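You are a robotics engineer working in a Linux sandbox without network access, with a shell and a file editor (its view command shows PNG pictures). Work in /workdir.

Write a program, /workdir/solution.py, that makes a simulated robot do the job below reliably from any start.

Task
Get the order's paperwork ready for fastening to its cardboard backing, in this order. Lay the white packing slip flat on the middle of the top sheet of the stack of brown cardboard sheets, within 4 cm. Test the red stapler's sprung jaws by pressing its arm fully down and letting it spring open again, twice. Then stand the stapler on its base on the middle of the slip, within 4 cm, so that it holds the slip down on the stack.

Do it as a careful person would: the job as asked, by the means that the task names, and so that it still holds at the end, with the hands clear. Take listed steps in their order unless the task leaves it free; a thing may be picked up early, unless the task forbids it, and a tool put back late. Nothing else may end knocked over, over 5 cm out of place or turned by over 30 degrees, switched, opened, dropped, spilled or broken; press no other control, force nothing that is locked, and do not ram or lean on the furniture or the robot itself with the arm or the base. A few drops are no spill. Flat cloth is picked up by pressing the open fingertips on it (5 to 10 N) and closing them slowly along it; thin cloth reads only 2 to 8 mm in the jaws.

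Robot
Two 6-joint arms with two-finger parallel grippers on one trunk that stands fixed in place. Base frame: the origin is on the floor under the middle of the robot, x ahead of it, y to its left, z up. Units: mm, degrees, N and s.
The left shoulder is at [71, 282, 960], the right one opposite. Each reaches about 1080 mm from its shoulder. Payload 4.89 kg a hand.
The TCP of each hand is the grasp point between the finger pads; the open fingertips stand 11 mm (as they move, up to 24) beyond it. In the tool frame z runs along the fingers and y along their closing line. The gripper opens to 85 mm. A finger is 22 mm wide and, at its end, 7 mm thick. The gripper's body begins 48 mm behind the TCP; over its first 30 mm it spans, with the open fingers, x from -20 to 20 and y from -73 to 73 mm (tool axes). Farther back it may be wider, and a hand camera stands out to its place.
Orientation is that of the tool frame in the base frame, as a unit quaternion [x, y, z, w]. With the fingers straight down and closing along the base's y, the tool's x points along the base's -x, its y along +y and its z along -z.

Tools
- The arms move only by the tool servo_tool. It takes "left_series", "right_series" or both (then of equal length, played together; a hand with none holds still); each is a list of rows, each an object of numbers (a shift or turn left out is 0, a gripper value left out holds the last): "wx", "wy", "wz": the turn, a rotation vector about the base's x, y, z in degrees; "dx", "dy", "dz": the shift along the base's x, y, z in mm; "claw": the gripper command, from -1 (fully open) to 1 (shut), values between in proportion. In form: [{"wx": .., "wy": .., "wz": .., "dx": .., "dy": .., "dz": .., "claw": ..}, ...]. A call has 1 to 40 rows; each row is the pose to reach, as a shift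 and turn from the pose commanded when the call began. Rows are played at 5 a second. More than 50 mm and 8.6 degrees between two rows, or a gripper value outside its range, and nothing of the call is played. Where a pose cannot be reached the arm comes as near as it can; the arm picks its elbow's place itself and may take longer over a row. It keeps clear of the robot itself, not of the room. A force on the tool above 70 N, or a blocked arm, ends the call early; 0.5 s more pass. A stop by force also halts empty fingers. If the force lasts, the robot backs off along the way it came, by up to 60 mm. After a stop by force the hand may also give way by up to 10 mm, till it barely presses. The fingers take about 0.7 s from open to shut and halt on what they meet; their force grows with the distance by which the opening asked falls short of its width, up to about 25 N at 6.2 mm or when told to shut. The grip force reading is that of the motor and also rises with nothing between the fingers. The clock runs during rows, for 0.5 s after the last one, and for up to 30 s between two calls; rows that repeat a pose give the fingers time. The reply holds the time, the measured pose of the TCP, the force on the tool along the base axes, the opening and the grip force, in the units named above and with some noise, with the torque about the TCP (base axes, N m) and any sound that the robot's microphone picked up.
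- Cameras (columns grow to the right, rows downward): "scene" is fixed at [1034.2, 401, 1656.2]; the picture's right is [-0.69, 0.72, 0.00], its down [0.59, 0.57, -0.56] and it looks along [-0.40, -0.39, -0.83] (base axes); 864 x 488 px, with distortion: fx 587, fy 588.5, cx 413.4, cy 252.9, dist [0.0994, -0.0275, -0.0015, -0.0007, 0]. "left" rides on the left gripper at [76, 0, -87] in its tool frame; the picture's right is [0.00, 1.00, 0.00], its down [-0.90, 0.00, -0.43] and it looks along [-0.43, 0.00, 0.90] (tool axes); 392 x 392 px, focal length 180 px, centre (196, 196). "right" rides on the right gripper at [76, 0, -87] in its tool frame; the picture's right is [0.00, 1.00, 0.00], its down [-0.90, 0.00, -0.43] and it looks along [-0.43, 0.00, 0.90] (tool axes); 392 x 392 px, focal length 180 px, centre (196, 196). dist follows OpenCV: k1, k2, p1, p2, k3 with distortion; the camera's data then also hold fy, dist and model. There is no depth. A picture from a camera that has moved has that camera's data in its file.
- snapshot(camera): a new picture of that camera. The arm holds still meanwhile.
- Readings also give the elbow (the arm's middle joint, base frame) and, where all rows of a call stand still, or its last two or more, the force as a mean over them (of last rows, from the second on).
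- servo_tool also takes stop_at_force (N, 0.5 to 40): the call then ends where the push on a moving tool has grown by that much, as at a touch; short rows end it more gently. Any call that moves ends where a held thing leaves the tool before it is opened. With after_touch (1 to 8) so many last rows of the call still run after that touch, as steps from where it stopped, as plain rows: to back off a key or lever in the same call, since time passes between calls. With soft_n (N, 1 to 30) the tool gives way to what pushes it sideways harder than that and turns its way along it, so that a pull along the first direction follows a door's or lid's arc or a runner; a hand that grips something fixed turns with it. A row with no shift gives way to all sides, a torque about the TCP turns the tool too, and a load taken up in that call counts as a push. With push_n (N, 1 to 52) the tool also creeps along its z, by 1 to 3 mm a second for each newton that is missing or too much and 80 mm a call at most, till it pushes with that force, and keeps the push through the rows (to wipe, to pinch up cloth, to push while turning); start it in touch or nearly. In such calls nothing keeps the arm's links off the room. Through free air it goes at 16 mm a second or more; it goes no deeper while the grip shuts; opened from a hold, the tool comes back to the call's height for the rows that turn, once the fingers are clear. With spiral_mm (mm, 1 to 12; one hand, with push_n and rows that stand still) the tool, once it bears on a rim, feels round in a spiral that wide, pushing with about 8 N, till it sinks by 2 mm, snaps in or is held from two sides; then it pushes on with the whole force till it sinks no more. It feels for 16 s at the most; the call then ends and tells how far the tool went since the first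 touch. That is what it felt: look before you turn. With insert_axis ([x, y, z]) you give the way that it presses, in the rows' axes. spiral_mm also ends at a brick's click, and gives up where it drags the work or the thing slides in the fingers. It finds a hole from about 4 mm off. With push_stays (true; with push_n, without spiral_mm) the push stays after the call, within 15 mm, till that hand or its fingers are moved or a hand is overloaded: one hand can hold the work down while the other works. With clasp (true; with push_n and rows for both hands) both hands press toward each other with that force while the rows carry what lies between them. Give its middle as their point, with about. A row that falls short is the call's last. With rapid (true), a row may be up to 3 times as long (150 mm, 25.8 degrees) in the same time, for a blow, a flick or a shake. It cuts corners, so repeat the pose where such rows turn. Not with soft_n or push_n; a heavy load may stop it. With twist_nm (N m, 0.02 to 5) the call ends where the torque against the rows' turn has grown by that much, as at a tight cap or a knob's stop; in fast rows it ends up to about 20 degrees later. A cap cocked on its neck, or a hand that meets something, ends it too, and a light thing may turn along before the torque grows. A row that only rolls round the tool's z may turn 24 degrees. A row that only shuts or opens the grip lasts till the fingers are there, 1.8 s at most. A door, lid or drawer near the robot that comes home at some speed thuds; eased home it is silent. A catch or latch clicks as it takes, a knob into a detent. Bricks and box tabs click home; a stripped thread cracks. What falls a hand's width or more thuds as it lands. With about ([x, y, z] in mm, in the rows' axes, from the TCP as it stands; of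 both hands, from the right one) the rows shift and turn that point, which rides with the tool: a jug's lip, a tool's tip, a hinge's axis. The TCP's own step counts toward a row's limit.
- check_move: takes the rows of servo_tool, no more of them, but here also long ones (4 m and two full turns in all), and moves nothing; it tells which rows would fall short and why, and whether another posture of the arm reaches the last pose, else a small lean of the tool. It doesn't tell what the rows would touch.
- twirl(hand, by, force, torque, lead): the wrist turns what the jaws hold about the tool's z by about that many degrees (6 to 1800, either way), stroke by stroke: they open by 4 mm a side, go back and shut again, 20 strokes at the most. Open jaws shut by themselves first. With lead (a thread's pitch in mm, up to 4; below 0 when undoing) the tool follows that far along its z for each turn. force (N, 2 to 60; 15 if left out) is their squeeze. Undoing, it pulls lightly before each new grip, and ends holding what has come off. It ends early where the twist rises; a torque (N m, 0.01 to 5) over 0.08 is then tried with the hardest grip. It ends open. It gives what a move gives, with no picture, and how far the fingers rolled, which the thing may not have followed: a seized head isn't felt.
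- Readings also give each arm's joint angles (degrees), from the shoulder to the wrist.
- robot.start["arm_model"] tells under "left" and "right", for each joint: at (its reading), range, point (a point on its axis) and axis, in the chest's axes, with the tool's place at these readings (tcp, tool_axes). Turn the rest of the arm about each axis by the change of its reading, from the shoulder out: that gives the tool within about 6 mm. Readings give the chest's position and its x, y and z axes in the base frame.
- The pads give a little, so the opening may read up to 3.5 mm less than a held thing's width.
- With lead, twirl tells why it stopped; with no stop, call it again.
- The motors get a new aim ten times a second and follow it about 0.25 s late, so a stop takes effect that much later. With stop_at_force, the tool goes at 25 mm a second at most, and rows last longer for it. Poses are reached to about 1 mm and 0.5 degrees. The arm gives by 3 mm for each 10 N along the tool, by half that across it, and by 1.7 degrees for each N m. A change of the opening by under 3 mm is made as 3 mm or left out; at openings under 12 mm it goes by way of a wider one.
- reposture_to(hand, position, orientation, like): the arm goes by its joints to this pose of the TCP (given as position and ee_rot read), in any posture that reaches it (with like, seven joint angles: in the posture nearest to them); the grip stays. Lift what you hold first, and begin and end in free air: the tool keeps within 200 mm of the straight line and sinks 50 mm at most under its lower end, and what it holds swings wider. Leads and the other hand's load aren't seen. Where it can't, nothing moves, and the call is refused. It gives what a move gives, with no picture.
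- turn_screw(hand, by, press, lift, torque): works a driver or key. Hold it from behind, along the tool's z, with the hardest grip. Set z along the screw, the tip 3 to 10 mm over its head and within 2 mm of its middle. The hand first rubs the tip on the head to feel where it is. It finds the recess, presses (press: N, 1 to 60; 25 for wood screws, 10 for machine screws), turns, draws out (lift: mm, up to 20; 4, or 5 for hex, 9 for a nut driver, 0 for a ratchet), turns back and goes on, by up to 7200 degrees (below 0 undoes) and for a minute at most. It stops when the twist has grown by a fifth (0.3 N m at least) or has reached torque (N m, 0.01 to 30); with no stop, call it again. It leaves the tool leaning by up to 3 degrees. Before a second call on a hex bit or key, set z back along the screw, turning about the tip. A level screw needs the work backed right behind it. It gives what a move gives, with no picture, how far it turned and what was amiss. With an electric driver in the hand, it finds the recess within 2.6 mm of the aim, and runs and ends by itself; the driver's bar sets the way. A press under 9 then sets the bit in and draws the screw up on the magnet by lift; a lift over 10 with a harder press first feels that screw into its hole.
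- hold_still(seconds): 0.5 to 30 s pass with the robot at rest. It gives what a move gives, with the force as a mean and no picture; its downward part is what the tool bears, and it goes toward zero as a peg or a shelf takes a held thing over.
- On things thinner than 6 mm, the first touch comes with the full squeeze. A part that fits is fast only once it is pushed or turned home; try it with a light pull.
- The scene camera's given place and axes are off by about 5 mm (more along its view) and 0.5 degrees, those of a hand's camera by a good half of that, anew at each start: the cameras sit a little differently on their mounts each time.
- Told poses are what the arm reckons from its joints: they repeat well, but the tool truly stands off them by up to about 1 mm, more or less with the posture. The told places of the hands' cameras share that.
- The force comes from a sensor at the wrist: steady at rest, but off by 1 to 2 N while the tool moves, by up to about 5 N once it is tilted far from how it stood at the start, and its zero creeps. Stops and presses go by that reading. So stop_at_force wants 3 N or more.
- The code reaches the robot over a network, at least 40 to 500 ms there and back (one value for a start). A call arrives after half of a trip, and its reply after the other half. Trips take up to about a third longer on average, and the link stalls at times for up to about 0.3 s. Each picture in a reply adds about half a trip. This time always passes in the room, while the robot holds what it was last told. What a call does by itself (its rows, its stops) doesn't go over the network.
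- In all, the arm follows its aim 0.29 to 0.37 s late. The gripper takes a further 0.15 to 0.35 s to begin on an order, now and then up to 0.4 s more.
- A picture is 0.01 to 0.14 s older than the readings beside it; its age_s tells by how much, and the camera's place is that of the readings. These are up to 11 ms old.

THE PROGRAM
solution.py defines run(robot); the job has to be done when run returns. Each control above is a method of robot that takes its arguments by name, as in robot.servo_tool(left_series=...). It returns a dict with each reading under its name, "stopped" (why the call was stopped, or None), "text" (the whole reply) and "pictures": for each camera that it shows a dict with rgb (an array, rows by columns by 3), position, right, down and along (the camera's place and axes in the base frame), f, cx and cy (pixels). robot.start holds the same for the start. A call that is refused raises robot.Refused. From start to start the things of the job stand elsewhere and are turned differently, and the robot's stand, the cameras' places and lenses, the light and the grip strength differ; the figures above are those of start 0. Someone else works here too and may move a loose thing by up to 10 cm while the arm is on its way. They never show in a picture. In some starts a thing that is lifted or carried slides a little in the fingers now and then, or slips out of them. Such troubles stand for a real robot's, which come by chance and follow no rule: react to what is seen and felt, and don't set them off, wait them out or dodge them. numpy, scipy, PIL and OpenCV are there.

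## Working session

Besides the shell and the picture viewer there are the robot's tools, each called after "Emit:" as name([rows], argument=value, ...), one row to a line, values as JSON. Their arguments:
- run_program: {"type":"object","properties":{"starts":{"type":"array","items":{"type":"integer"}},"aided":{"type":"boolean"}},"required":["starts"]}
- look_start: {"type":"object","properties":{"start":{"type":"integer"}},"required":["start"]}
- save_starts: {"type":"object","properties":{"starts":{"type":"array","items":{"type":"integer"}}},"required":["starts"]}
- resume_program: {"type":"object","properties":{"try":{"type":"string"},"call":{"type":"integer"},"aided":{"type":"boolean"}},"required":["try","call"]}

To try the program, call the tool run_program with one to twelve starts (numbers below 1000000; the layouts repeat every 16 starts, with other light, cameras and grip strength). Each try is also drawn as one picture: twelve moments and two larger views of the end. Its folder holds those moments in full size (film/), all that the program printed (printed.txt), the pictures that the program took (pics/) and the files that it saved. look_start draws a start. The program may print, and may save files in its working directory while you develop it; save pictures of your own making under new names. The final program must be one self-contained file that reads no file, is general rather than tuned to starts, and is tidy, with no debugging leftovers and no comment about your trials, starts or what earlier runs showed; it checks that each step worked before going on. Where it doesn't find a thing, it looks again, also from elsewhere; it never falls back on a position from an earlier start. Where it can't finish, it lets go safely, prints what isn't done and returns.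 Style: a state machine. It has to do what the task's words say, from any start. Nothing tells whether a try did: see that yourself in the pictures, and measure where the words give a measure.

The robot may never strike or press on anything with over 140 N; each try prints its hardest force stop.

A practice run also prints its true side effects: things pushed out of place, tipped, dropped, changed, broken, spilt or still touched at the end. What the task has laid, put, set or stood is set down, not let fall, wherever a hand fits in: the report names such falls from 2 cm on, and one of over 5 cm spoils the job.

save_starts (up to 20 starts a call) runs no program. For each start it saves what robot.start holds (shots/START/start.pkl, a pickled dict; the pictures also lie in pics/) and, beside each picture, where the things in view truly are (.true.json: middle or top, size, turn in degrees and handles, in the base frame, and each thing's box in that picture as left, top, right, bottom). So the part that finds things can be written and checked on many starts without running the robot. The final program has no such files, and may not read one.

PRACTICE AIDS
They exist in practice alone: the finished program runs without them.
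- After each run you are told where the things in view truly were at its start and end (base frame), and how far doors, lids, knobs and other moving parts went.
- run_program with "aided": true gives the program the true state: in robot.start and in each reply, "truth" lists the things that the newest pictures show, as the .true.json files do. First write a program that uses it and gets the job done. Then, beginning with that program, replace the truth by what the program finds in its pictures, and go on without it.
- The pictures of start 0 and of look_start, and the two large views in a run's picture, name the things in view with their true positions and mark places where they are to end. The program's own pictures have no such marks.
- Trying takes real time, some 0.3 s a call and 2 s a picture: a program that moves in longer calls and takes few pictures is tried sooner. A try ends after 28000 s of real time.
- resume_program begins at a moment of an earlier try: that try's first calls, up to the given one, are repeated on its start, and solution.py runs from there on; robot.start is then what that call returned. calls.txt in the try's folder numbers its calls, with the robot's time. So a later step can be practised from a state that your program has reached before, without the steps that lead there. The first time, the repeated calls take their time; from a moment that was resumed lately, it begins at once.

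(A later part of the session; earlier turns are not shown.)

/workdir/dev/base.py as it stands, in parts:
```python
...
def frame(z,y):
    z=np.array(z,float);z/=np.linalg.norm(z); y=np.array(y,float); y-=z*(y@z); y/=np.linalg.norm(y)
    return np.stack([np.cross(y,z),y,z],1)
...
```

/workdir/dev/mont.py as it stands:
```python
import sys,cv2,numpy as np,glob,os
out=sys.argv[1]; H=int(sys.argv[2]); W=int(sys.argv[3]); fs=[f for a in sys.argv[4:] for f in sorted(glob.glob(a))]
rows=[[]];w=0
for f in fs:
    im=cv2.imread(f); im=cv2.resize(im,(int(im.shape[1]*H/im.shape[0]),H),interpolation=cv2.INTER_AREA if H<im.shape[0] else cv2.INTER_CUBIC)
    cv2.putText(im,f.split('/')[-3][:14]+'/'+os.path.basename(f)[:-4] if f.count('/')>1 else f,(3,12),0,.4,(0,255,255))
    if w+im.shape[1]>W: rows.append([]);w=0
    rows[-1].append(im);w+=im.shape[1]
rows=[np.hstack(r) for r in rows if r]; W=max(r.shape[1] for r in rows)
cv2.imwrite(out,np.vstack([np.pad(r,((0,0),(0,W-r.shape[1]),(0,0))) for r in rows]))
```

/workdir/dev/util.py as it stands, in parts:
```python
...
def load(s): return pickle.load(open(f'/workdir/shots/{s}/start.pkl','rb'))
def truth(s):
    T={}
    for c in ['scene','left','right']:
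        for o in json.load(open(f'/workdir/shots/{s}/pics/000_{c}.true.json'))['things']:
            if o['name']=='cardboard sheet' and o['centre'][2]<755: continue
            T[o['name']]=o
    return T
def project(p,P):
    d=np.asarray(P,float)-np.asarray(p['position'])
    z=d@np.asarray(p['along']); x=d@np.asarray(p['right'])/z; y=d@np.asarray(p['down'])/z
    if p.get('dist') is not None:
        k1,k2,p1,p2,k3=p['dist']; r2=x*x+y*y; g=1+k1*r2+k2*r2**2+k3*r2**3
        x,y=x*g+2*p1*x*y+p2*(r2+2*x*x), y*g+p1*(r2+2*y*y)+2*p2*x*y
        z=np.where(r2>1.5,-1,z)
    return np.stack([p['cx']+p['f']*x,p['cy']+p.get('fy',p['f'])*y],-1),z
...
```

```bash
cd /workdir; d=$(ls -d runs/* | tail -1); echo $d; ls $d; grep -v '^ t' $d/printed.txt | cut -c1-300; python3 dev/mont.py pics/a.png 392 1600 "$d/pics/0*[1-9]*_right.png"
```

```text
runs/005_start14
calls.txt
film
film.png
pics
printed.txt
solution.py
views.pkl
left 1 0 20 left hand would fall short: row 1, 2, 3, 4 (row 1: the arm would meet the robot's body; short by 56.0 mm and 11.0 degrees; no clear posture reaches the last pose from here; it does with the tool turned by [-21.0, 21.0, 0.0] degrees about the base axes)
{'stopped': None, 'text': "left hand would fall short: row 1, 2, 3, 4 (row 1: the arm would meet the robot's body; short by 56.0 mm and 11.0 degrees; no clear posture reaches the last pose from here; it does with the tool turned by [-21.0, 21.0, 0.0] degrees about the base axes)", 'left hand would f
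left 1 0 28 left hand would fall short: row 2, 3, 4 (row 2: the arm would meet the robot's body; short by 7.0 mm and 0.0 degrees; no clear posture reaches the last pose from here; it does with the tool turned by [-4.0, 11.0, 9.0] degrees about the base axes)
left 1 0 36 left hand would fall short: row 3, 4 (row 3: the arm would meet the robot's body; short by 56.0 mm and 0.0 degrees; no clear posture reaches the last pose from here; it does with the tool turned by [-11.0, 11.0, 0.0] degrees about the base axes)
left 1 80 20 left hand would fall short: row 1, 2, 3, 4 (row 1: the arm would meet the robot's body; short by 51.0 mm and 10.0 degrees; no clear posture reaches the last pose from here; it does with the tool turned by [-11.0, 11.0, 0.0] degrees about the base axes)
left 1 80 28 left hand would fall short: row 2, 3 (row 2: the arm would meet the other arm; short by 27.0 mm and 0.0 degrees; another posture of the arm reaches the last pose)
left 1 80 36 left hand would fall short: row 2 (row 2: the arm would meet the other arm; short by 5.0 mm and 0.0 degrees; another posture of the arm reaches the last pose)
left 1 160 20 left hand would fall short: row 1, 2, 3, 4 (row 1: the arm would meet the robot's body; short by 47.0 mm and 10.0 degrees; no clear posture reaches the last pose from here; it does with the tool turned by [-11.0, 11.0, 0.0] degrees about the base axes)
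left 1 160 28 every row is in reach
left 1 160 36 every row is in reach
left 1 240 20 left hand would fall short: row 1, 2, 3, 4 (row 1: the arm would meet the robot's body; short by 43.0 mm and 9.0 degrees; no clear posture reaches the last pose from here; it does with the tool turned by [-11.0, 11.0, 0.0] degrees about the base axes)
left 1 240 28 every row is in reach
left 1 240 36 every row is in reach
right 1 0 20 right hand would fall short: row 2, 3, 4 (row 2: the arm would meet the robot's body; short by 94.0 mm and 0.0 degrees; no clear posture reaches the last pose from here; it does with the tool turned by [-21.0, 21.0, 0.0] degrees about the base axes)
right 1 0 28 right hand would fall short: row 2, 3, 4 (row 2: the arm would meet the robot's body; short by 42.0 mm and 0.0 degrees; no clear posture reaches the last pose from here; it does with the tool turned by [-21.0, 21.0, 0.0] degrees about the base axes)
right 1 0 36 right hand would fall short: row 3, 4 (row 3: the arm would meet the robot's body; short by 57.0 mm and 0.0 degrees; no clear posture reaches the last pose from here; it does with the tool turned by [-11.0, 11.0, 0.0] degrees about the base axes)
right 1 80 20 right hand would fall short: row 2, 3, 4 (row 2: the arm would meet the robot's body; short by 91.0 mm and 0.0 degrees; no clear posture reaches the last pose from here; it does with the tool turned by [4.0, 4.0, 14.0] degrees about the base axes)
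right 1 80 28 right hand would fall short: row 2, 3, 4 (row 2: the arm would meet the robot's body; short by 41.0 mm and 0.0 degrees; another posture of the arm reaches the last pose)
right 1 80 36 right hand would fall short: row 3, 4 (row 3: the arm would meet the robot's body; short by 62.0 mm and 0.0 degrees; no clear posture reaches the last pose from here; it does with the tool turned by [-11.0, 11.0, 0.0] degrees about the base axes)
right 1 160 20 right hand would fall short: row 2, 3, 4 (row 2: joint 4 at its end (1 is at the shoulder); short by 67.0 mm and 0.0 degrees; another posture of the arm reaches the last pose)
right 1 160 28 right hand would fall short: row 2, 3, 4 (row 2: the arm would meet the robot's body; short by 40.0 mm and 0.0 degrees; another posture of the arm reaches the last pose)
right 1 160 36 right hand would fall short: row 2, 3, 4 (row 2: the arm would meet the robot's body; short by 18.0 mm and 0.0 degrees; no clear posture reaches the last pose from here; it does with the tool turned by [-11.0, 11.0, 0.0] degrees about the base axes)
right 1 240 20 right hand would fall short: row 2, 3, 4 (row 2: the arm would meet the robot's body; short by 50.0 mm and 0.0 degrees; another posture of the arm reaches the last pose)
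right 1 240 28 right hand would fall short: row 2, 3, 4 (row 2: the arm would meet the robot's body; short by 41.0 mm and 0.0 degrees; no clear posture reaches the last pose from here; it does with the tool turned by [-11.0, 11.0, 0.0] degrees about the base axes)
right 1 240 36 right hand would fall short: row 2, 3, 4 (row 2: the arm would meet the robot's body; short by 16.0 mm and 0.0 degrees; another posture of the arm reaches the last pose)
right -1 0 20 right hand would fall short: row 2, 3, 4 (row 2: the arm would meet the robot's body; short by 94.0 mm and 0.0 degrees; no clear posture reaches the last pose from here; it does with the tool turned by [-21.0, 21.0, 0.0] degrees about the base axes)
right -1 0 28 right hand would fall short: row 2, 3, 4 (row 2: the arm would meet the robot's body; short by 42.0 mm and 0.0 degrees; no clear posture reaches the last pose from here; it does with the tool turned by [-22.0, 8.0, -19.0] degrees about the base axes)
right -1 0 36 right hand would fall short: row 3, 4 (row 3: the arm would meet the robot's body; short by 57.0 mm and 0.0 degrees; no clear posture reaches the last pose from here; it does with the tool turned by [-11.0, 11.0, 0.0] degrees about the base axes)
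right -1 80 20 right hand would fall short: row 2, 3, 4 (row 2: the arm would meet the robot's body; short by 91.0 mm and 0.0 degrees; no clear posture reaches the last pose from here; it does with the tool turned by [4.0, 4.0, 14.0] degrees about the base axes)
right -1 80 28 right hand would fall short: row 2, 3, 4 (row 2: the arm would meet the robot's body; short by 41.0 mm and 0.0 degrees; another posture of the arm reaches the last pose)
right -1 80 36 right hand would fall short: row 3, 4 (row 3: the arm would meet the robot's body; short by 61.0 mm and 0.0 degrees; no clear posture reaches the last pose from here; it does with the tool turned by [-11.0, 11.0, 0.0] degrees about the base axes)
right -1 160 20 right hand would fall short: row 2, 3, 4 (row 2: joint 4 at its end (1 is at the shoulder); short by 67.0 mm and 0.0 degrees; another posture of the arm reaches the last pose)
right -1 160 28 right hand would fall short: row 2, 3, 4 (row 2: the arm would meet the robot's body; short by 40.0 mm and 0.0 degrees; another posture of the arm reaches the last pose)
right -1 160 36 right hand would fall short: row 2, 3, 4 (row 2: the arm would meet the robot's body; short by 18.0 mm and 0.0 degrees; no clear posture reaches the last pose from here; it does with the tool turned by [11.0, -11.0, 0.0] degrees about the base axes)
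right -1 240 20 right hand would fall short: row 2, 3, 4 (row 2: the arm would meet the robot's body; short by 50.0 mm and 0.0 degrees; another posture of the arm reaches the last pose)
right -1 240 28 right hand would fall short: row 2, 3, 4 (row 2: the arm would meet the robot's body; short by 41.0 mm and 0.0 degrees; no clear posture reaches the last pose from here; it does with the tool turned by [11.0, -11.0, 0.0] degrees about the base axes)
right -1 240 36 right hand would fall short: row 2, 3, 4 (row 2: the arm would meet the robot's body; short by 16.0 mm and 0.0 degrees; another posture of the arm reaches the last pose)
```

View /workdir/pics/a.png

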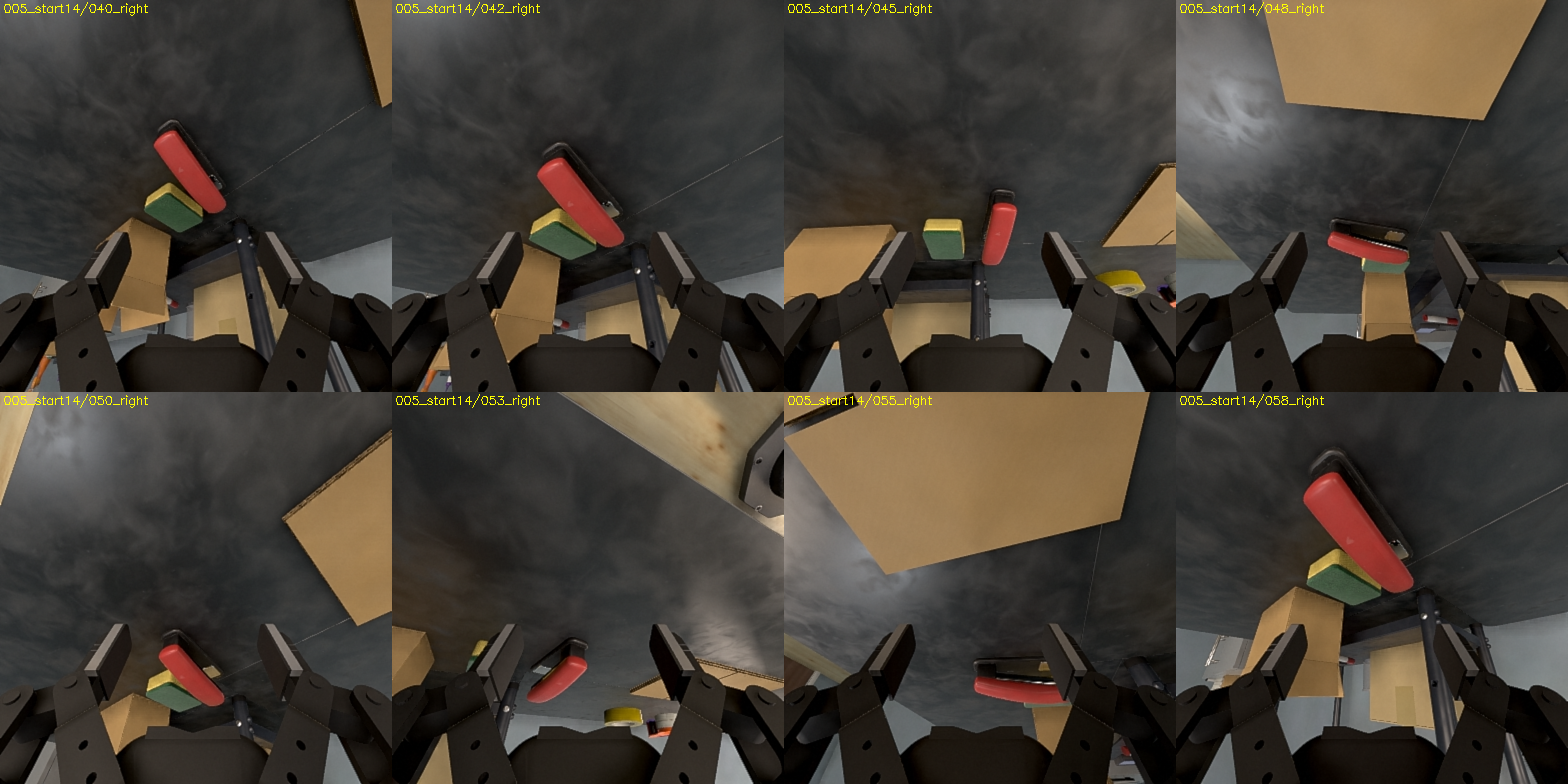

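```bash
cd /workdir && cat > dev/carve.py <<'EOF'
import sys; sys.path.insert(0,'/workdir/dev')
from util import *
log=pickle.load(open('runs/005_start14/views.pkl','rb'))
def red(rgb):
    f=rgb.astype(np.float32)+4; r,g,b=f[...,0],f[...,1],f[...,2]
    return (r>1.55*g)&(r>1.45*b)&(g-b<0.22*(r-b))&(r>35)
a=log[0][1]; yaw=np.radians(a['yaw'])+np.pi; F=np.array([np.cos(yaw),np.sin(yaw),0]); S=np.array([-F[1],F[0],0]); o=np.array(a['centre']); o[2]=750
X,Y,Z=np.meshgrid(np.arange(-90,90.),np.arange(-30,30.),np.arange(0,80.),indexing='ij')
P=o+X[...,None]*F+Y[...,None]*S+Z[...,None]*[0,0,1]
cnt=np.zeros(X.shape)
for i,(p,_,_) in enumerate(log):
    m=red(p['rgb'])
    if i==6: m[:,275:]=True
    uv,_=project(p,P); uv=np.clip(np.round(uv-0.5).astype(int),0,391)
    cnt+=m[uv[...,1],uv[...,0]]
V=cnt>=len(log)
for x in range(0,180,6):
    s=V[x]
    if s.any(): print(x-90,'y',np.where(s.any(1))[0][[0,-1]]-30,'z',np.where(s.any(0))[0][[0,-1]])
p=log[6][0]; 
im=np.hstack([cv2.resize(log[6][0]['rgb'][245:335,180:300],None,fx=5,fy=5,interpolation=cv2.INTER_CUBIC),cv2.resize(log[3][0]['rgb'][200:290,135:255],None,fx=5,fy=5,interpolation=cv2.INTER_CUBIC)])[::-1,::-1,::-1]
cv2.imwrite('pics/a.png',(255*(im/255.)**.6).astype('uint8'))
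for s in range(16):
    d=load(s); T=truth(s); p=d['pictures']['scene']; h=T['stapler arm']['centre']
    uv,_=project(p,np.array(h)+[0,0,8]); u,v=uv.round().astype(int); m=red(p['rgb'])
    w=p['rgb'][max(v-25,0):v+25,u-25:u+25][m[max(v-25,0):v+25,u-25:u+25]]
    out=[s,np.median(w,0)]
    for n in ['packing slip','cardboard sheet','tape dispenser']:
        if n in T:
            uv,_=project(p,np.array(T[n]['centre'])+[0,0,25*(n[0]=='t')]); u,v=uv.round().astype(int)
            if 5<u<858 and 5<v<482: out+=[n[:4],np.median(p['rgb'][v-4:v+5,u-4:u+5].reshape(-1,3),0)]
    print(*out)
EOF
python3 dev/carve.py
```

```text
-72 y [-13  14] z [32 51]
-66 y [-17  18] z [27 53]
-60 y [-18  18] z [26 55]
-54 y [-18  18] z [26 56]
-48 y [-17  19] z [26 58]
-42 y [-17  19] z [29 59]
-36 y [-17  19] z [32 60]
-30 y [-17  19] z [32 61]
-24 y [-17  19] z [32 63]
-18 y [-18  19] z [33 64]
-12 y [-17  20] z [34 65]
-6 y [-18  20] z [35 65]
0 y [-18  20] z [36 65]
6 y [-17  19] z [38 65]
12 y [-18  19] z [38 66]
18 y [-19  20] z [39 66]
24 y [-18  20] z [39 66]
30 y [-17  20] z [40 66]
36 y [-18  20] z [39 66]
42 y [-17  19] z [40 65]
48 y [-16  19] z [40 65]
54 y [-16  18] z [38 63]
60 y [-14  16] z [39 62]
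66 y [-12   7] z [40 60]
72 y [-10  -4] z [43 53]
0 [118.  44.  42.] pack [176. 161. 156.] card [129.  98.  66.]
1 [119.  43.  41.] pack [171. 172. 172.] card [130. 108.  74.] tape [166.  73.  23.]
2 [124.  57.  57.] pack [157. 157. 162.] card [114.  95.  68.] tape [7. 9. 9.]
3 [118.5  47.   44.5] pack [167. 167. 162.] card [120.  99.  66.] tape [150.  63.   9.]
4 [149.  61.  61.] pack [218. 212. 216.] card [167. 136.  99.]
5 [115.  41.  39.] pack [167. 163. 158.] card [136. 111.  74.] tape [162.  69.  18.]
6 [139.  54.  51.] pack [189. 190. 188.] card [135. 113.  77.]
7 [130.  46.  43.] pack [181. 169. 164.] card [136. 105.  70.]
8 [114.   45.   44.5] pack [174. 173. 172.] card [137. 113.  81.]
9 [142.  53.  51.] pack [168. 167. 167.] card [141. 116.  78.] tape [170.  74.  22.]
10 [127.  58.  56.] pack [150. 147. 143.] card [112.  91.  62.] tape [144.  62.  20.]
11 [142.  61.  61.] pack [206. 200. 201.] card [163. 131.  95.]
12 [134.  54.  52.] pack [173. 162. 156.] card [128.  99.  67.]
13 [140.  55.  53.] pack [185. 180. 177.] card [137. 110.  75.]
14 [144.  54.  48.] pack [187. 173. 161.] card [130. 100.  63.] tape [183.  76.  18.]
15 [143.  57.  50.] pack [223. 211. 194.] card [155. 122.  80.] tape [211.  90.  25.]
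```

View /workdir/pics/a.png

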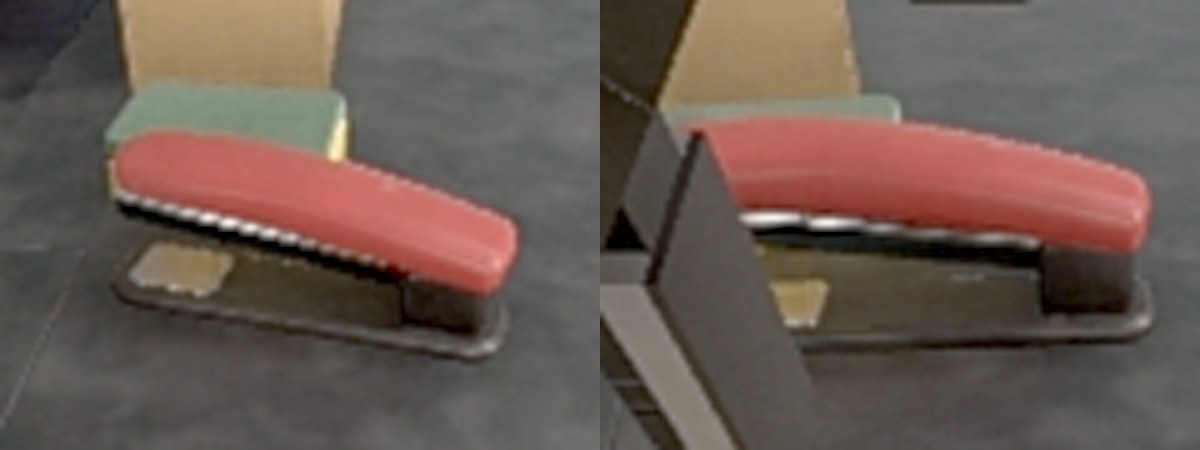

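```bash
cd /workdir
cat > dev/shape.py <<'EOF'
import sys; sys.path.insert(0,'/workdir/dev')
from util import *
from scipy.optimize import least_squares
log=pickle.load(open('runs/005_start14/views.pkl','rb'))
def redness(rgb):
    f=cv2.GaussianBlur(rgb.astype(np.float32),(0,0),0.6); r,g,b=f[...,0],f[...,1],f[...,2]
    return r-np.maximum(g,b)-2*np.abs(g-b)
def outline(p,P):
    q=redness(p['rgb']); u,v=project(p,P)[0].round().astype(int)
    lev=np.median(q[v-2:v+3,u-2:u+3])
    big=cv2.resize(q,None,fx=3,fy=3,interpolation=cv2.INTER_LINEAR)>0.42*lev
    n,lab=cv2.connectedComponents(big.astype('uint8'))
    c=max(cv2.findContours((lab==lab[v*3,u*3]).astype('uint8'),cv2.RETR_EXTERNAL,cv2.CHAIN_APPROX_NONE)[0],key=len)[:,0]
    return (c+.5)/3
D=np.array([[np.cos(a),np.sin(a)] for a in np.arange(0,2*np.pi,np.pi/24)])
XS=[-72,-66,-35,0,35,62,70]
def model(w):
    w=w.reshape(-1,4); pts=[]
    for x,hw,zb,zt in w:
        for y,z in [(1,zb),(1,zt-7),(.8,zt-2.5),(.4,zt)]:
            pts+=[(x,y*hw,z),(x,-y*hw,z)]
    return np.array(pts)
w0=np.array([[-72,12,30,42],[-66,16,27,46],[-35,17,31,54],[0,17,36,58],[35,17,40,59],[62,15,42,57],[70,8,44,54]],float).ravel()
V=[]
for i,(p,a,arm) in enumerate(log):
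    if i!=6: V.append((p,a,0))
for s in range(16):
    V.append((load(s)['pictures']['scene'],truth(s)['stapler'],s+1))
S=[]
for p,a,g in V:
    yaw=np.radians(a['yaw'])+np.pi; R=np.array([[np.cos(yaw),np.sin(yaw),0],[-np.sin(yaw),np.cos(yaw),0],[0,0,1]]); o=np.array(a['centre']); o[2]=750
    c=outline(p,o+[0,0,50]); S.append((p,R,o,(c@D.T).max(0),g))
def res(x):
    M=model(x[:28]); out=[]
    for p,R,o,h,g in S:
        if g==0: p=dict(p,position=p['position']+x[28]*p['right']+x[29]*p['down']+x[30]*p['along'])
        e=(project(p,M@R+o)[0]@D.T).max(0)-h
        if g: e=e-D@np.linalg.lstsq(D,e,rcond=None)[0]
        out.append(e*(1 if g==0 else .6))
    return np.r_[np.concatenate(out),(x[:28]-w0)*.25,x[28:]*.5]
r=least_squares(res,np.r_[w0,0,0,0],loss='soft_l1')
np.set_printoptions(precision=1,suppress=True)
print(r.x[:28].reshape(-1,4),r.x[28:]); print(np.sqrt((r.fun[:48*len(S)].reshape(-1,48)**2).mean(1)))
EOF
python3 dev/shape.py
```

```text
[[-73.5  10.2  30.9  44.2]
 [-69.3  15.8  30.4  45.8]
 [-35.4  17.4  33.8  53.2]
 [  0.2  15.9  37.2  59.2]
 [ 35.6  17.5  44.3  59.9]
 [ 60.8  15.2  49.8  58.1]
 [ 66.1   6.7  47.2  54.2]] [-0.3 -4.2  0.3]
[0.5 0.5 0.6 0.5 0.4 0.7 0.6 0.2 0.3 0.2 0.2 0.3 0.2 0.3 0.4 0.3 0.2 0.4
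 0.2 0.2 0.2 0.3 0.2]
```

```bash
cd /workdir && cat > dev/p1_vision.py <<'EOF'
"""Lay the packing slip on the cardboard stack, test the stapler twice, stand it on the slip.

Units are mm, degrees, N and s; all places are in the robot's base frame.
"""
import itertools
from collections import namedtuple

import cv2
import numpy as np
from scipy.optimize import least_squares
from scipy.spatial.transform import Rotation

UP = np.array([0.0, 0.0, 1.0])

# The things of the job.
SLIP_SIZE = np.array([148.0, 105.0])
STACK_SIZE = np.array([280.0, 200.0])
STACK_HEIGHT = 10.0
STAPLER_SIZE = np.array([150.0, 38.0])
# Sections of the stapler's open red arm: way ahead of the middle, half width, bottom, top.
ARM_SECTIONS = np.array([[-73.5, 10.2, 30.9, 44.2], [-69.3, 15.8, 30.4, 45.8],
                         [-35.4, 17.2, 33.8, 53.2], [0.0, 17.0, 37.2, 59.0],
                         [35.6, 17.2, 44.0, 59.9], [60.8, 15.2, 49.0, 58.1],
                         [66.1, 6.7, 47.2, 54.2]])

Thing = namedtuple("Thing", "centre yaw")     # centre of a sheet's face or the stapler's sole
Edge = namedtuple("Edge", "point inward")     # the table's edge


# ---------------------------------------------------------------- geometry

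def heading(yaw):
    return np.array([np.cos(np.radians(yaw)), np.sin(np.radians(yaw)), 0.0])


def yaw_of(vector):
    return float(np.degrees(np.arctan2(vector[1], vector[0])))


def wrap(angle, period=360.0):
    return (angle + period / 2) % period - period / 2


def turn(axis, angle):
    return Rotation.from_rotvec(np.asarray(axis) * np.radians(angle)).as_matrix()


def gap(a, b):
    """Level distance of two places."""
    return float(np.hypot(a[0] - b[0], a[1] - b[1]))


def at_height(point, z):
    return np.array([point[0], point[1], z], float)


def corners(thing, size):
    signs = np.array([[1, 1, 0], [1, -1, 0], [-1, -1, 0], [-1, 1, 0]])
    return thing.centre + (signs * np.append(size, 0) / 2) @ turn(UP, thing.yaw).T


def outside(thing, size, points):
    """How far points lie outside a rectangle; below 0 inside."""
    local = (np.asarray(points) - thing.centre) @ turn(UP, thing.yaw)
    return (np.abs(local[..., :2]) - size / 2).max(-1)


def clearance(a, a_size, b, b_size):
    """Room between two rectangles; below 0 where they overlap."""
    room = []
    for one, size, other in ((a, a_size, corners(b, b_size)), (b, b_size, corners(a, a_size))):
        local = ((other - one.centre) @ turn(UP, one.yaw))[:, :2]
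        room += [*(local.min(0) - size / 2), *(-local.max(0) - size / 2)]
    return max(room)


def fingertip(opening):
    """How far the fingertips stand beyond the TCP; they swing on 57 mm links."""
    return np.sqrt(57.2 ** 2 - (opening / 2 - 5.0) ** 2) - 32.8


# ---------------------------------------------------------------- seeing

class View:
    """A picture with its camera. Pixels that show the camera's own hand are not used."""

    def __init__(self, reply, camera):
        picture = reply["pictures"][camera]
        self.camera = camera
        self.rgb = np.asarray(picture["rgb"], np.float32)
        self.position = np.asarray(picture["position"], float)
        self.axes = np.array([picture["right"], picture["down"], picture["along"]], float)
        self.focal = np.array([picture["f"], picture.get("fy", picture["f"])])
        self.middle = np.array([picture["cx"], picture["cy"]]) - 0.5
        self.dist = picture.get("dist")
        self.free = np.ones(self.rgb.shape[:2], np.uint8)
        if camera != "scene":
            self.hide_hand(reply)

    def hide_hand(self, reply):
        place = np.asarray(reply[self.camera + "_position"], float)
        axes = Rotation.from_quat(reply[self.camera + "_ee_rot"]).as_matrix()
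        opening = float(np.clip(reply[self.camera + "_opening"], 0, 85))
        half, tip = opening / 2, fingertip(opening)
        finger = [(13, half - 2, tip + 2), (13, half + 10, tip + 2), (15, half - 2, tip - 60),
                  (15, half + 20, tip - 36), (21, 10, -80)]
        links = [(16, half + 28, tip - 44), (21, half, tip - 50), (21, 78, -55), (21, 10, -80),
                 (21, 78, -85)]
        parts = [[(sx * x, side * y, z) for x, y, z in part for sx in (1, -1)]
                 for part in (finger, links) for side in (1, -1)]
        parts.append([(x, y, z) for x in (-30, 30) for y in (-40, 40) for z in (-58, -85)])
        for part in parts:
            pixels = self.project(place + np.array(part) @ axes.T)[0]
            cv2.fillConvexPoly(self.free, cv2.convexHull(pixels.round().astype(np.int32)), 0)

    def project(self, points):
        local = (points - self.position) @ self.axes.T
        depth = np.maximum(local[..., 2], 1.0)
        x, y = local[..., 0] / depth, local[..., 1] / depth
        valid = local[..., 2] > 1.0
        if self.dist is not None:
            k1, k2, p1, p2, k3 = self.dist
            r2 = np.minimum(x * x + y * y, 1.5)
            valid &= r2 < 1.5
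            gain = 1 + r2 * (k1 + r2 * (k2 + r2 * k3))
            x, y = (x * gain + 2 * p1 * x * y + p2 * (r2 + 2 * x * x),
                    y * gain + p1 * (r2 + 2 * y * y) + 2 * p2 * x * y)
        return np.stack([x, y], -1) * self.focal + self.middle, valid

    def on_plane(self, pixels, z):
        """Where the rays through pixels meet the level plane at z."""
        flat = ((np.asarray(pixels, float) - self.middle) / self.focal).reshape(-1, 1, 2)
        if self.dist is not None:
            flat = cv2.undistortPoints(flat, np.eye(3), np.asarray(self.dist, float))
        rays = np.insert(flat[:, 0], 2, 1.0, axis=1) @ self.axes
        return self.position + rays * ((z - self.position[2]) / np.minimum(rays[:, 2:], -1e-3))

    def sample(self, points):
        """Colours at a grid of places, and which of them this picture shows."""
        pixels, valid = self.project(points)
        pixels = np.where(valid[..., None], np.clip(pixels, -9, 9999), -9).astype(np.float32)
        rgb = cv2.remap(self.rgb, pixels, None, cv2.INTER_LINEAR, borderMode=cv2.BORDER_REPLICATE)
        return rgb, cv2.remap(self.free, pixels, None, cv2.INTER_NEAREST) > 0

    def plan(self, centre, yaw, half, step):
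        """The level plane around centre as seen from above, indexed [along yaw, across]."""
        along, across = (np.arange(-(h // step), h // step + 1) * step for h in half)
        return self.sample(centre + along[:, None, None] * heading(yaw)
                           + across[None, :, None] * heading(yaw + 90))


def whiteness(rgb):
    return np.log(rgb.min(-1) + 15)


def warmth(rgb):
    return np.log((rgb[..., 0] + 15) / (rgb[..., 2] + 15))


def redness(rgb):
    red, green, blue = np.moveaxis(rgb, -1, 0)
    return red - np.maximum(green, blue) - 2 * np.abs(green - blue)


class SheetFinder:
    """Finds a level rectangle of known size that stands out in one colour channel."""

    CONTRAST = 0.2

    def __init__(self, size, channel, colour_fits):
        self.size, self.channel, self.colour_fits = size, channel, colour_fits

    def without_print(self, rgb, step):
        width = int(7 / step) // 2 * 2 + 1
        return cv2.morphologyEx(self.channel(rgb), cv2.MORPH_CLOSE, np.ones((width, width)))

    def guesses(self, view, near, radius, step=3.0):
        """The few poses around near whose four sides have the most contrast."""
        half = radius + self.size.max() * 0.7
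        rgb, seen = view.plan(near, 0, (half, half), step)
        image, middle = self.without_print(rgb, step), len(rgb) // 2
        long, short = (int(round(s / 2 / step)) for s in self.size)
        found = []
        for yaw in np.arange(0, 180, 4.0):
            warp = cv2.getRotationMatrix2D((middle, middle), -yaw, 1)
            turned = cv2.warpAffine(image, warp, image.shape)
            shown = cv2.warpAffine(seen.astype(np.float32), warp, image.shape) > 0.99
            score = 0
            for axis, way, span in ((0, long, (2 * short, 1)), (1, short, (1, 2 * long))):
                rise = (np.roll(turned, -2, axis) - np.roll(turned, 2, axis)) / self.CONTRAST
                rise = np.clip(rise, -1, 1) * (np.roll(shown, -2, axis) & np.roll(shown, 2, axis))
                rise = cv2.blur(rise, span)
                score = score + np.roll(rise, way, axis) - np.roll(rise, -way, axis)
            cell = np.unravel_index(score.argmax(), score.shape)
            centre = near + turn(UP, yaw) @ np.append(np.array(cell) - middle, 0) * step
            found.append((score.max() / 4, Thing(centre, yaw)))
        found.sort(key=lambda item: -item[0])
        return [thing for score, thing in found[:5] if score > 0.4]

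    def rim_points(self, view, guess, reach):
        """Rows of (side's axis, side's sign, way along the side, offset of the rim, contrast)."""
        rgb, seen = view.plan(guess.centre, guess.yaw, self.size / 2 + reach + 6, 1.0)
        image = self.without_print(rgb, 1.0)
        rows = []
        for axis, sign in itertools.product((0, 1), (1, -1)):
            side, shown = (np.moveaxis(a, axis, 0)[::sign] for a in (image, seen))
            first = len(side) // 2 + int(self.size[axis] / 2) - reach - 3
            length = self.size[1 - axis]
            for way in np.arange(-length / 2 + 8, length / 2 - 7, 6.0):
                column = side.shape[1] // 2 + int(round(way))
                window = np.s_[first:first + 2 * reach + 7, column - 3:column + 4]
                if shown[window].all():
                    profile = np.exp(side[window].mean(1))
                    fall = profile[:-4] - profile[4:]
                    i = 1 + int(fall[1:-1].argmax())
                    bend = min(fall[i - 1] - 2 * fall[i] + fall[i + 1], -1e-6)
                    peak = i + np.clip((fall[i - 1] - fall[i + 1]) / (2 * bend), -0.5, 0.5)
                    offset = first + 2 + peak - len(side) // 2 - self.size[axis] / 2
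                    contrast = np.log(profile[max(i - 1, 0)] / profile[min(i + 5, len(profile) - 1)])
                    rows.append((axis, sign, way, offset, contrast))
        return np.array(rows).reshape(-1, 5)

    def fit(self, view, guess, free_height=False):
        """The pose near guess that fits the rim, with the share of the rim that bears it out."""
        for reach in (14, 7, 5):
            axis, sign, way, offset, contrast = self.rim_points(view, guess, reach).T
            sharp = contrast > 0.4 * self.CONTRAST
            if min((sharp & (axis == 0)).sum(), (sharp & (axis == 1)).sum()) < 5:
                return None, 0.0
            half = np.where(axis == 0, *self.size) / 2
            terms = np.stack([sign * (axis == 0), sign * (axis == 1),
                              sign * way * (2 * axis - 1) / 50, half / 50 * free_height], 1)
            weight = sharp * 1.0
            for scale in (8, 6, 4, 3, 2, 1.5, 1.5):
                shift = np.linalg.solve((terms.T * weight) @ terms + 0.01 * np.eye(4),
                                        (terms.T * weight) @ offset)
                miss = offset - terms @ shift
                weight = sharp / (1 + (miss / scale) ** 2) ** 2
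            centre = guess.centre + turn(UP, guess.yaw) @ np.append(shift[:2], 0)
            centre = view.position + (centre - view.position) / (1 + shift[3] / 50)
            guess = Thing(centre, guess.yaw + np.degrees(shift[2] / 50))
        agree = sharp & (np.abs(miss) < 2 + 0.01 * self.size[0])
        rgb, seen = view.plan(guess.centre, guess.yaw, self.size / 2 - 5, 3.0)
        if (agree.mean() < 0.55 or min(agree[axis == 0].sum(), agree[axis == 1].sum()) < 5
                or not seen.any() or not self.colour_fits(rgb[seen])):
            return None, 0.0
        return guess, agree.sum() * 6.0 / (2 * self.size.sum() - 48)

    def find(self, view, near, radius, free_height=False):
        fits = [self.fit(view, guess, free_height) for guess in self.guesses(view, near, radius)]
        thing, share = max(fits, key=lambda item: item[1], default=(None, 0.0))
        return (thing, share) if share > 0.55 else (None, 0.0)


SLIP = SheetFinder(SLIP_SIZE, whiteness,
                   lambda rgb: np.mean((rgb.min(-1) > 65) & (np.abs(warmth(rgb)) < 0.27)) > 0.35)
STACK = SheetFinder(STACK_SIZE, warmth, lambda rgb: np.mean(warmth(rgb) > 0.25) > 0.45)


def find_edge(view, start, stack):
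    """The table's edge that faces the robot: where rays from start first meet the wooden floor."""
    rays = np.array([heading(yaw) for yaw in np.arange(0, 360, 1.0)])
    points = start + rays[:, None] * np.arange(0, 560, 2.0)[:, None]
    rgb, seen = view.sample(points)
    seen &= outside(stack, STACK_SIZE, points) > 25
    tint = cv2.blur(warmth(rgb), (3, 1))
    top = seen[:, :90] & (rgb[:, :90].min(-1) < 110)
    if top.sum() < 500:
        return None
    floor = seen & (tint > np.percentile(tint[:, :90][top], 30) + 0.17)
    wide = cv2.erode(floor.astype(np.uint8), np.ones((1, 10)), anchor=(0, 0)) > 0
    hits = np.array([points[i, k] for i, k in enumerate(wide.argmax(1))
                     if k > 3 and seen[i, k - 3:k].all()]).reshape(-1, 3)
    best, most = None, 0
    for inward in rays:
        depth = hits @ inward
        for level in depth[(depth > 100) & (depth < start @ inward)][::3]:
            near = np.abs(depth - level) < 4
            if near.sum() > most and np.ptp(hits[near] @ np.cross(UP, inward)) > 130:
                best, most = near, near.sum()
    if most < 15:
        return None
    point = hits[best].mean(0)
    normal = np.cross(UP, np.linalg.svd(hits[best] - point)[2][0])
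    return Edge(point, normal * np.sign(normal @ point))


def fit_edge(view, edge, slip):
    """The table's edge on both sides of the slip, from a close view that looks out over it."""
    foot = slip.centre - edge.inward * ((slip.centre - edge.point) @ edge.inward)
    along, reach = np.cross(UP, edge.inward), 30
    rgb, seen = view.plan(foot, yaw_of(edge.inward), (reach, 200), 1.0)
    red = np.log(rgb[..., 0] + 15)
    rows = []
    for way in range(-192, 193, 8):
        window = np.s_[:, 196 + way:205 + way]
        line = foot + along * way + np.outer([-reach, 0, reach], edge.inward)
        if seen[window].all() and outside(slip, SLIP_SIZE, line).min() > 10:
            profile = red[window].mean(1) + 2 * warmth(rgb[window]).mean(1)
            fall = profile[:-4] - profile[4:]
            if fall.max() > 0.25:
                rows.append((way, fall.argmax() + 2 - reach))
    if len(rows) < 10:
        return None
    way, offset = np.array(rows, float).T
    lines = [np.polyfit(way[[i, k]], offset[[i, k]], 1)
             for i, k in itertools.combinations(range(0, len(way), 2), 2)]
    agree = max((np.abs(np.polyval(line, way) - offset) < 2 for line in lines), key=np.sum)
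    slope, shift = np.polyfit(way[agree], offset[agree], 1)
    if agree.sum() < max(10, 0.5 * len(way)) or abs(slope) > 0.1:
        return None
    return Edge(foot + edge.inward * shift, heading(yaw_of(edge.inward - along * slope)))


ARM_POINTS = np.array([(x, side * share * half, z) for x, half, bottom, top in ARM_SECTIONS
                       for share, z in ((1, bottom), (1, top - 7), (0.8, top - 2.5), (0.4, top))
                       for side in (1, -1)])
COMPASS = np.array([heading(yaw)[:2] for yaw in np.arange(0, 360, 7.5)])
Blob = namedtuple("Blob", "view extent whole guess")


def red_blobs(view, z):
    """Red patches of about the size of the stapler's arm, with their extent in each direction."""
    smooth = cv2.GaussianBlur(view.rgb, (0, 0), 0.6)
    red = redness(smooth)
    count, labels = cv2.connectedComponents(((red > 12) & (red > 0.22 * smooth[..., 0])).astype(np.uint8))
    inner = cv2.erode(view.free, np.ones((5, 5)), borderValue=0)
    blobs = []
    for label in 1 + np.flatnonzero(np.bincount(labels.ravel(), minlength=count)[1:] > 60):
        patch = labels == label
        around = cv2.dilate(patch.astype(np.uint8), np.ones((5, 5)))
        fine = cv2.resize(red * around, None, fx=3, fy=3) > 0.42 * np.median(red[patch])
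        outlines = cv2.findContours(fine.astype(np.uint8), cv2.RETR_EXTERNAL, cv2.CHAIN_APPROX_NONE)[0]
        outline = (max(outlines, key=len)[:, 0] - 1) / 3
        places = view.on_plane(outline, z + 48)[:, :2].astype(np.float32)
        centre, size, angle = cv2.minAreaRect(places)
        if 70 < max(size) < 230 and 18 < min(size) < 90:
            reach = outline @ COMPASS.T
            columns, rows = np.maximum(outline[reach.argmax(0)].round().astype(int), 0).T
            guess = Thing(at_height(centre, z), angle + 90 * (size[1] > size[0]))
            blobs.append(Blob(view, reach.max(0), inner[rows, columns] > 0, guess))
    return blobs


def fit_stapler(blobs):
    """The upright stapler that explains blobs of several views, the last being the closest.

    Returns it with its misfit in pixels and how much worse it fits turned end for end.
    """
    guess = blobs[-1].guess

    def misses(values):
        points = guess.centre + values[:3] + ARM_POINTS @ turn(UP, values[3]).T
        result = [values[2:3] * 0.7]
        for blob in blobs:
            miss = (blob.view.project(points)[0] @ COMPASS.T).max(0) - blob.extent
            miss = np.where(blob.whole, miss, np.minimum(miss, 0))
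            if blob is not blobs[-1]:
                miss -= COMPASS @ np.clip(miss @ COMPASS * 2 / len(COMPASS), -12, 12)
            result.append(miss)
        return np.concatenate(result)

    best, other = sorted((least_squares(misses, [0, 0, 0, guess.yaw + flip], loss="soft_l1", max_nfev=40)
                          for flip in (0, 180)), key=lambda result: result.cost)
    stapler = Thing(guess.centre + best.x[:3], wrap(best.x[3]))
    return stapler, float(np.sqrt(np.mean(best.fun ** 2))), other.cost / best.cost

EOF
cat > dev/tv.py <<'EOF'
import sys,time; sys.path.insert(0,'/workdir/dev')
from util import load,truth,pickle
from p1_vision import *
np.set_printoptions(precision=1,suppress=True,linewidth=200)
for s in map(int,sys.argv[1:]):
    d=load(s); T=truth(s); v=View(d,'scene'); t0=time.time()
    c=np.array(T['packing slip']['centre']); k=np.array(T['cardboard sheet']['centre'])+[0,0,3]; m=np.array(T['stapler']['centre'])-[0,0,16]
    r=max((SLIP.find(v,np.array([650,0,z]),550,True) for z in (640.,720.,800.,880.)),key=lambda i:i[1])
    if r[0] is None: print(s,'no slip'); continue
    sl=r[0]; z=sl.centre[2]
    st,sh=STACK.find(v,np.array([650,0,z+10]),550)
    out=[s,'slip',sl.centre-c,round(wrap(sl.yaw-45,180),1),round(r[1],2),'stack',st and st.centre-k,round(sh,2)]
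    e=st and find_edge(v,sl.centre,st)
    out+=['edge',e and (round((sl.centre-e.point)@e.inward),round(yaw_of(e.inward),1))]
    for b in red_blobs(v,z):
        f,rms,ratio=fit_stapler([b]); out+=['stapler',f.centre-m,round(wrap(f.yaw-T['stapler']['yaw']-180)),round(rms,1),round(ratio,1)]
    print(*out,round(time.time()-t0,1))
EOF
python3 dev/tv.py $(seq 0 15)
```

```text
0 slip [-2.3  4.3 -9.2] -0.1 1.0 stack [-0.6  4.9 -9.2] 1.0 edge (102, 45.1) stapler [-2.5  0.9 -8.2] 0 0.4 17.4 1.2
1 slip [2.4 4.7 5.2] 0.4 1.0 stack [-0.4  5.3  5.2] 1.0 edge (170, -45.2) stapler [-98.  550.9 -51. ] -177 9.0 1.4 stapler [ -25.9  672.7 -127.8] 144 14.0 1.5 stapler [-2.6  8.1  4.8] 0 0.3 20.2 1.2
2 slip [10.9 -6.3 10.7] 0.4 1.0 stack [10.  -5.5 10.7] 1.0 edge (98, 44.9) stapler [ 5.3 -3.7  4.3] 0 0.8 5.8 1.1
3 slip [ 7.7 -2.   8.4] -0.1 1.0 stack [ 4.3 -3.3  8.4] 1.0 edge (102, 44.9) stapler [-89.5 581.7   7.9] 137 2.0 1.9 stapler [-41.7 672.2 -71. ] 178 10.3 1.5 stapler [-0.5  0.6  7.4] 0 0.4 8.8 1.2
4 slip [15.2  1.4  5.8] -0.3 1.0 stack [14.3 -0.7  5.8] 1.0 edge (137, 46.9) stapler [-70.7 590.7   5.7] 154 1.9 1.7 stapler [8.6 3.  3.6] 0 0.5 5.6 1.1
5 slip [ 9.7 -3.  -6.7] -0.0 1.0 stack [ 7.  -3.8 -6.7] 1.0 edge (102, 44.6) stapler [-98.8 598.4  -9.9] -141 1.6 1.3 stapler [-42.9 648.1 -57.3] 94 10.2 1.3 stapler [ 1.2 -2.6 -6.3] 0 0.3 5.4 1.1
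6 slip [-2.5 -0.  -4.8] -0.8 1.0 stack [-4.4 -2.8 -4.8] 1.0 edge (103, 44.6) stapler [-84.1 544.8  -3.7] -47 1.8 1.1 stapler [-100.   544.7  -38.9] 26 7.7 1.4 stapler [-7.4 -5.7 -5.8] 0 0.4 11.7 1.1
7 slip [5.4 1.1 6.1] 1.0 1.0 stack [ 7.3 -1.2  6.1] 0.96 edge (130, 43.2) stapler [-68.5 610.9 -11.8] -89 2.2 2.4 stapler [-106.5  611.5  -38.4] 166 5.8 2.0 stapler [-52.1 631.4 -49.9] 131 6.4 2.1 stapler [-0.1  5.1  4.9] 0 0.4 17.5 1.2
8 slip [ 7.5 -4.2 14.3] 0.9 1.0 stack [ 7.8 -1.4 14.3] 0.98 edge (96, 45.2) stapler [ 1.9  2.6 11. ] 1 0.5 6.5 1.3
9 slip [  2.3 -13.3  16. ] 0.1 1.0 stack [ -0.4 -14.5  16. ] 1.0 edge (226, -0.0) stapler [-73.3 550.9  17.6] -135 2.0 1.2 stapler [-21.7 686.3 -86.6] -106 11.3 1.6 stapler [-1.1 -7.9  9.9] 1 0.7 1.9 1.4
10 slip [13.5 -1.  23.4] -0.3 1.0 stack [13.5 -3.4 23.4] 0.97 edge (99, 44.5) stapler [-38.  521.4  12.7] -154 3.0 1.4 stapler [ 4.   4.5 11.7] 0 1.3 2.7 1.6
11 slip [ 3.1 -3.6  0.5] -0.0 1.0 stack [ 3.3 -1.2  0.5] 1.0 edge (166, -44.7) stapler [-0.6 -3.6  0.8] -1 0.3 10.4 stapler [-147.8  585.3 -124.6] 61 14.9 1.2 1.6
12 slip [15.8 -0.4 24.1] 0.2 1.0 stack [13.7 -0.3 24.1] 1.0 edge (99, 45.2) stapler [10.3  0.1 23.3] 0 0.5 10.4 1.3
13 slip [ 5.   2.6 11.8] 0.1 1.0 stack [ 1.7  1.7 11.8] 1.0 edge (100, 42.4) stapler [-148.7  581.7    6.5] -18 1.6 1.3 stapler [-166.2  553.4   -7.3] -110 7.2 1.4 stapler [-97.9 652.2 -63.8] -151 10.0 1.4 stapler [-2.3  5.5 11.3] 0 0.3 5.9 1.4
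14 slip [ 11.8 -10.2   5.7] -0.4 1.0 stack [ 10.3 -12.9   5.7] 1.0 edge (99, 44.9) stapler [-139.6  600.8    7. ] -159 1.9 1.1 stapler [-81.4 689.4 -74.8] -130 8.9 1.8 stapler [ 7.4 -9.6  4.9] 1 0.3 9.5 1.3
15 slip [1.9 0.9 1.8] -0.0 1.0 stack [2.4 2.9 1.8] 1.0 edge (98, 41.8) stapler [-2.2 -0.1  1.7] 0 0.3 2.7 1.3
```

```bash
cd /workdir && cat > dev/t2.py <<'EOF'
import sys,time; sys.path.insert(0,'/workdir/dev')
from util import load,truth,pickle
from p1_vision import *
ims=[]
for s in [4,7,9,13,15,10]:
    d=load(s); T=truth(s); v=View(d,'scene'); c=np.array(T['packing slip']['centre'])
    rgb,seen=v.plan(c+heading(-45)*150,45,(200,380),2.8)
    w=cv2.blur(warmth(rgb),(3,3)); w=np.clip((w+.15)*400,0,255)
    ims.append(np.vstack([rgb[...,::-1]*1.3,np.repeat(w[...,None],3,2)]))
cv2.imwrite('pics/a.png',np.vstack([np.hstack(ims[:3]),np.hstack(ims[3:])]).clip(0,255).astype('uint8'))
EOF
python3 dev/t2.py
```

```text
(no output)
```

View /workdir/pics/a.png

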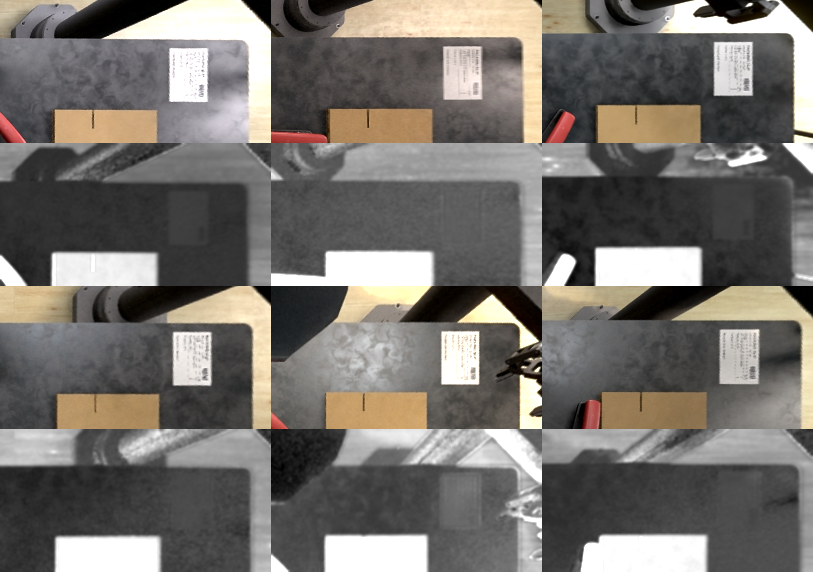

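```bash
cd /workdir && python3 - <<'EOF'
s=open('dev/p1_vision.py').read()
a=s.index('def find_edge'); b=s.index('ARM_POINTS =')
s=s[:a]+'''def find_edge(view, slip, stack, known=None):
    """The table's edge on the robot's side: the longest straight step from floor to dark top."""
    def steps(centre, yaw, half, step):
        rgb, seen = view.plan(centre, yaw, half, step)
        rows, columns = (np.indices(seen.shape) - np.array(seen.shape)[:, None, None] // 2) * step
        points = centre + rows[..., None] * heading(yaw) + columns[..., None] * heading(yaw + 90)
        seen &= (outside(slip, SLIP_SIZE, points) > 8) & (outside(stack, STACK_SIZE, points) > 20)
        image = np.log(rgb[..., 0] + 15) + warmth(rgb)
        fall = np.tanh((image[:-3] - image[3:]) / 0.5) * (seen[:-3] & seen[3:])
        return fall.sum(1) * step, (rows[:-3, 0] + rows[3:, 0]) / 2

    def best_line(centre, yaws, half, step):
        lines = []
        for yaw in yaws:
            length, depth = steps(centre, yaw, half, step)
            inward = heading(yaw)
            length *= (depth + centre @ inward > 150) & (depth + (centre - slip.centre) @ inward < 0)
            near = np.abs(depth - depth[length.argmax()]) < 3.5 * step
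            weight = np.maximum(length - 0.5 * length.max(), 0) * near + 1e-9 * near
            lines.append((length.max(), Edge(centre + inward * np.average(depth, weights=weight), inward)))
        return max(lines, key=lambda line: line[0])

    if known is None:
        yaws = yaw_of(slip.centre) + np.arange(-74, 75, 2.0)
        known = best_line(slip.centre, yaws, (450, 500), 5.0)[1]
    foot = slip.centre - known.inward * ((slip.centre - known.point) @ known.inward)
    length, edge = best_line(foot, yaw_of(known.inward) + np.arange(-3, 3.1, 0.25), (33, 400), 1.5)
    return edge if length > 90 else None


'''+s[b:]
s=s.replace('''        around = cv2.dilate(patch.astype(np.uint8), np.ones((5, 5)))
''','''        around = cv2.dilate(patch.astype(np.uint8), np.ones((5, 5)))
        r, g, b = smooth[around > 0].T
        if np.mean((r > 1.7 * g) & (g - b > 0.24 * (r - b))) > 0.15:      # orange
            continue
''')
open('dev/p1_vision.py','w').write(s)
EOF
sed -i 's/find_edge(v,sl.centre,st)/find_edge(v,sl,st)/' dev/tv.py; python3 dev/tv.py $(seq 0 15) | cut -d' ' -f1- | sed 's/slip.*edge/edge/'
```

```text
0 edge (105, 46.2) stapler [-2.5  0.9 -8.2] 0 0.4 17.4 2.2
1 edge (147, -39.3) stapler [-2.6  8.1  4.8] 0 0.3 20.2 2.2
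2 edge (157, -41.2) stapler [ 5.3 -3.7  4.3] 0 0.8 5.8 2.1
3 edge (149, -40.7) stapler [-0.5  0.6  7.4] 0 0.4 8.8 2.0
4 edge (98, 45.1) stapler [8.6 3.  3.6] 0 0.5 5.6 2.2
5 edge (97, 45.1) stapler [ 1.2 -2.6 -6.3] 0 0.3 5.4 2.2
6 edge (98, 45.0) stapler [-7.4 -5.7 -5.8] 0 0.4 11.7 2.2
7 edge (98, 44.9) stapler [-0.1  5.1  4.9] 0 0.4 17.5 2.1
8 edge (96, 47.3) stapler [ 1.9  2.6 11. ] 1 0.5 6.5 2.0
9 edge (98, 45.2) stapler [-1.1 -7.9  9.9] 1 0.7 1.9 2.0
10 edge (97, 45.8) stapler [ 4.   4.5 11.7] 0 1.3 2.7 1.8
11 edge (95, 44.2) stapler [-0.6 -3.6  0.8] -1 0.3 10.4 1.7
12 edge (308, 2.6) stapler [10.3  0.1 23.3] 0 0.5 10.4 1.8
13 edge (147, -40.3) stapler [-2.3  5.5 11.3] 0 0.3 5.9 1.9
14 edge (98, 44.8) stapler [ 7.4 -9.6  4.9] 1 0.3 9.5 2.1
15 edge (92, 25.1) stapler [-2.2 -0.1  1.7] 0 0.3 2.7 2.0
```

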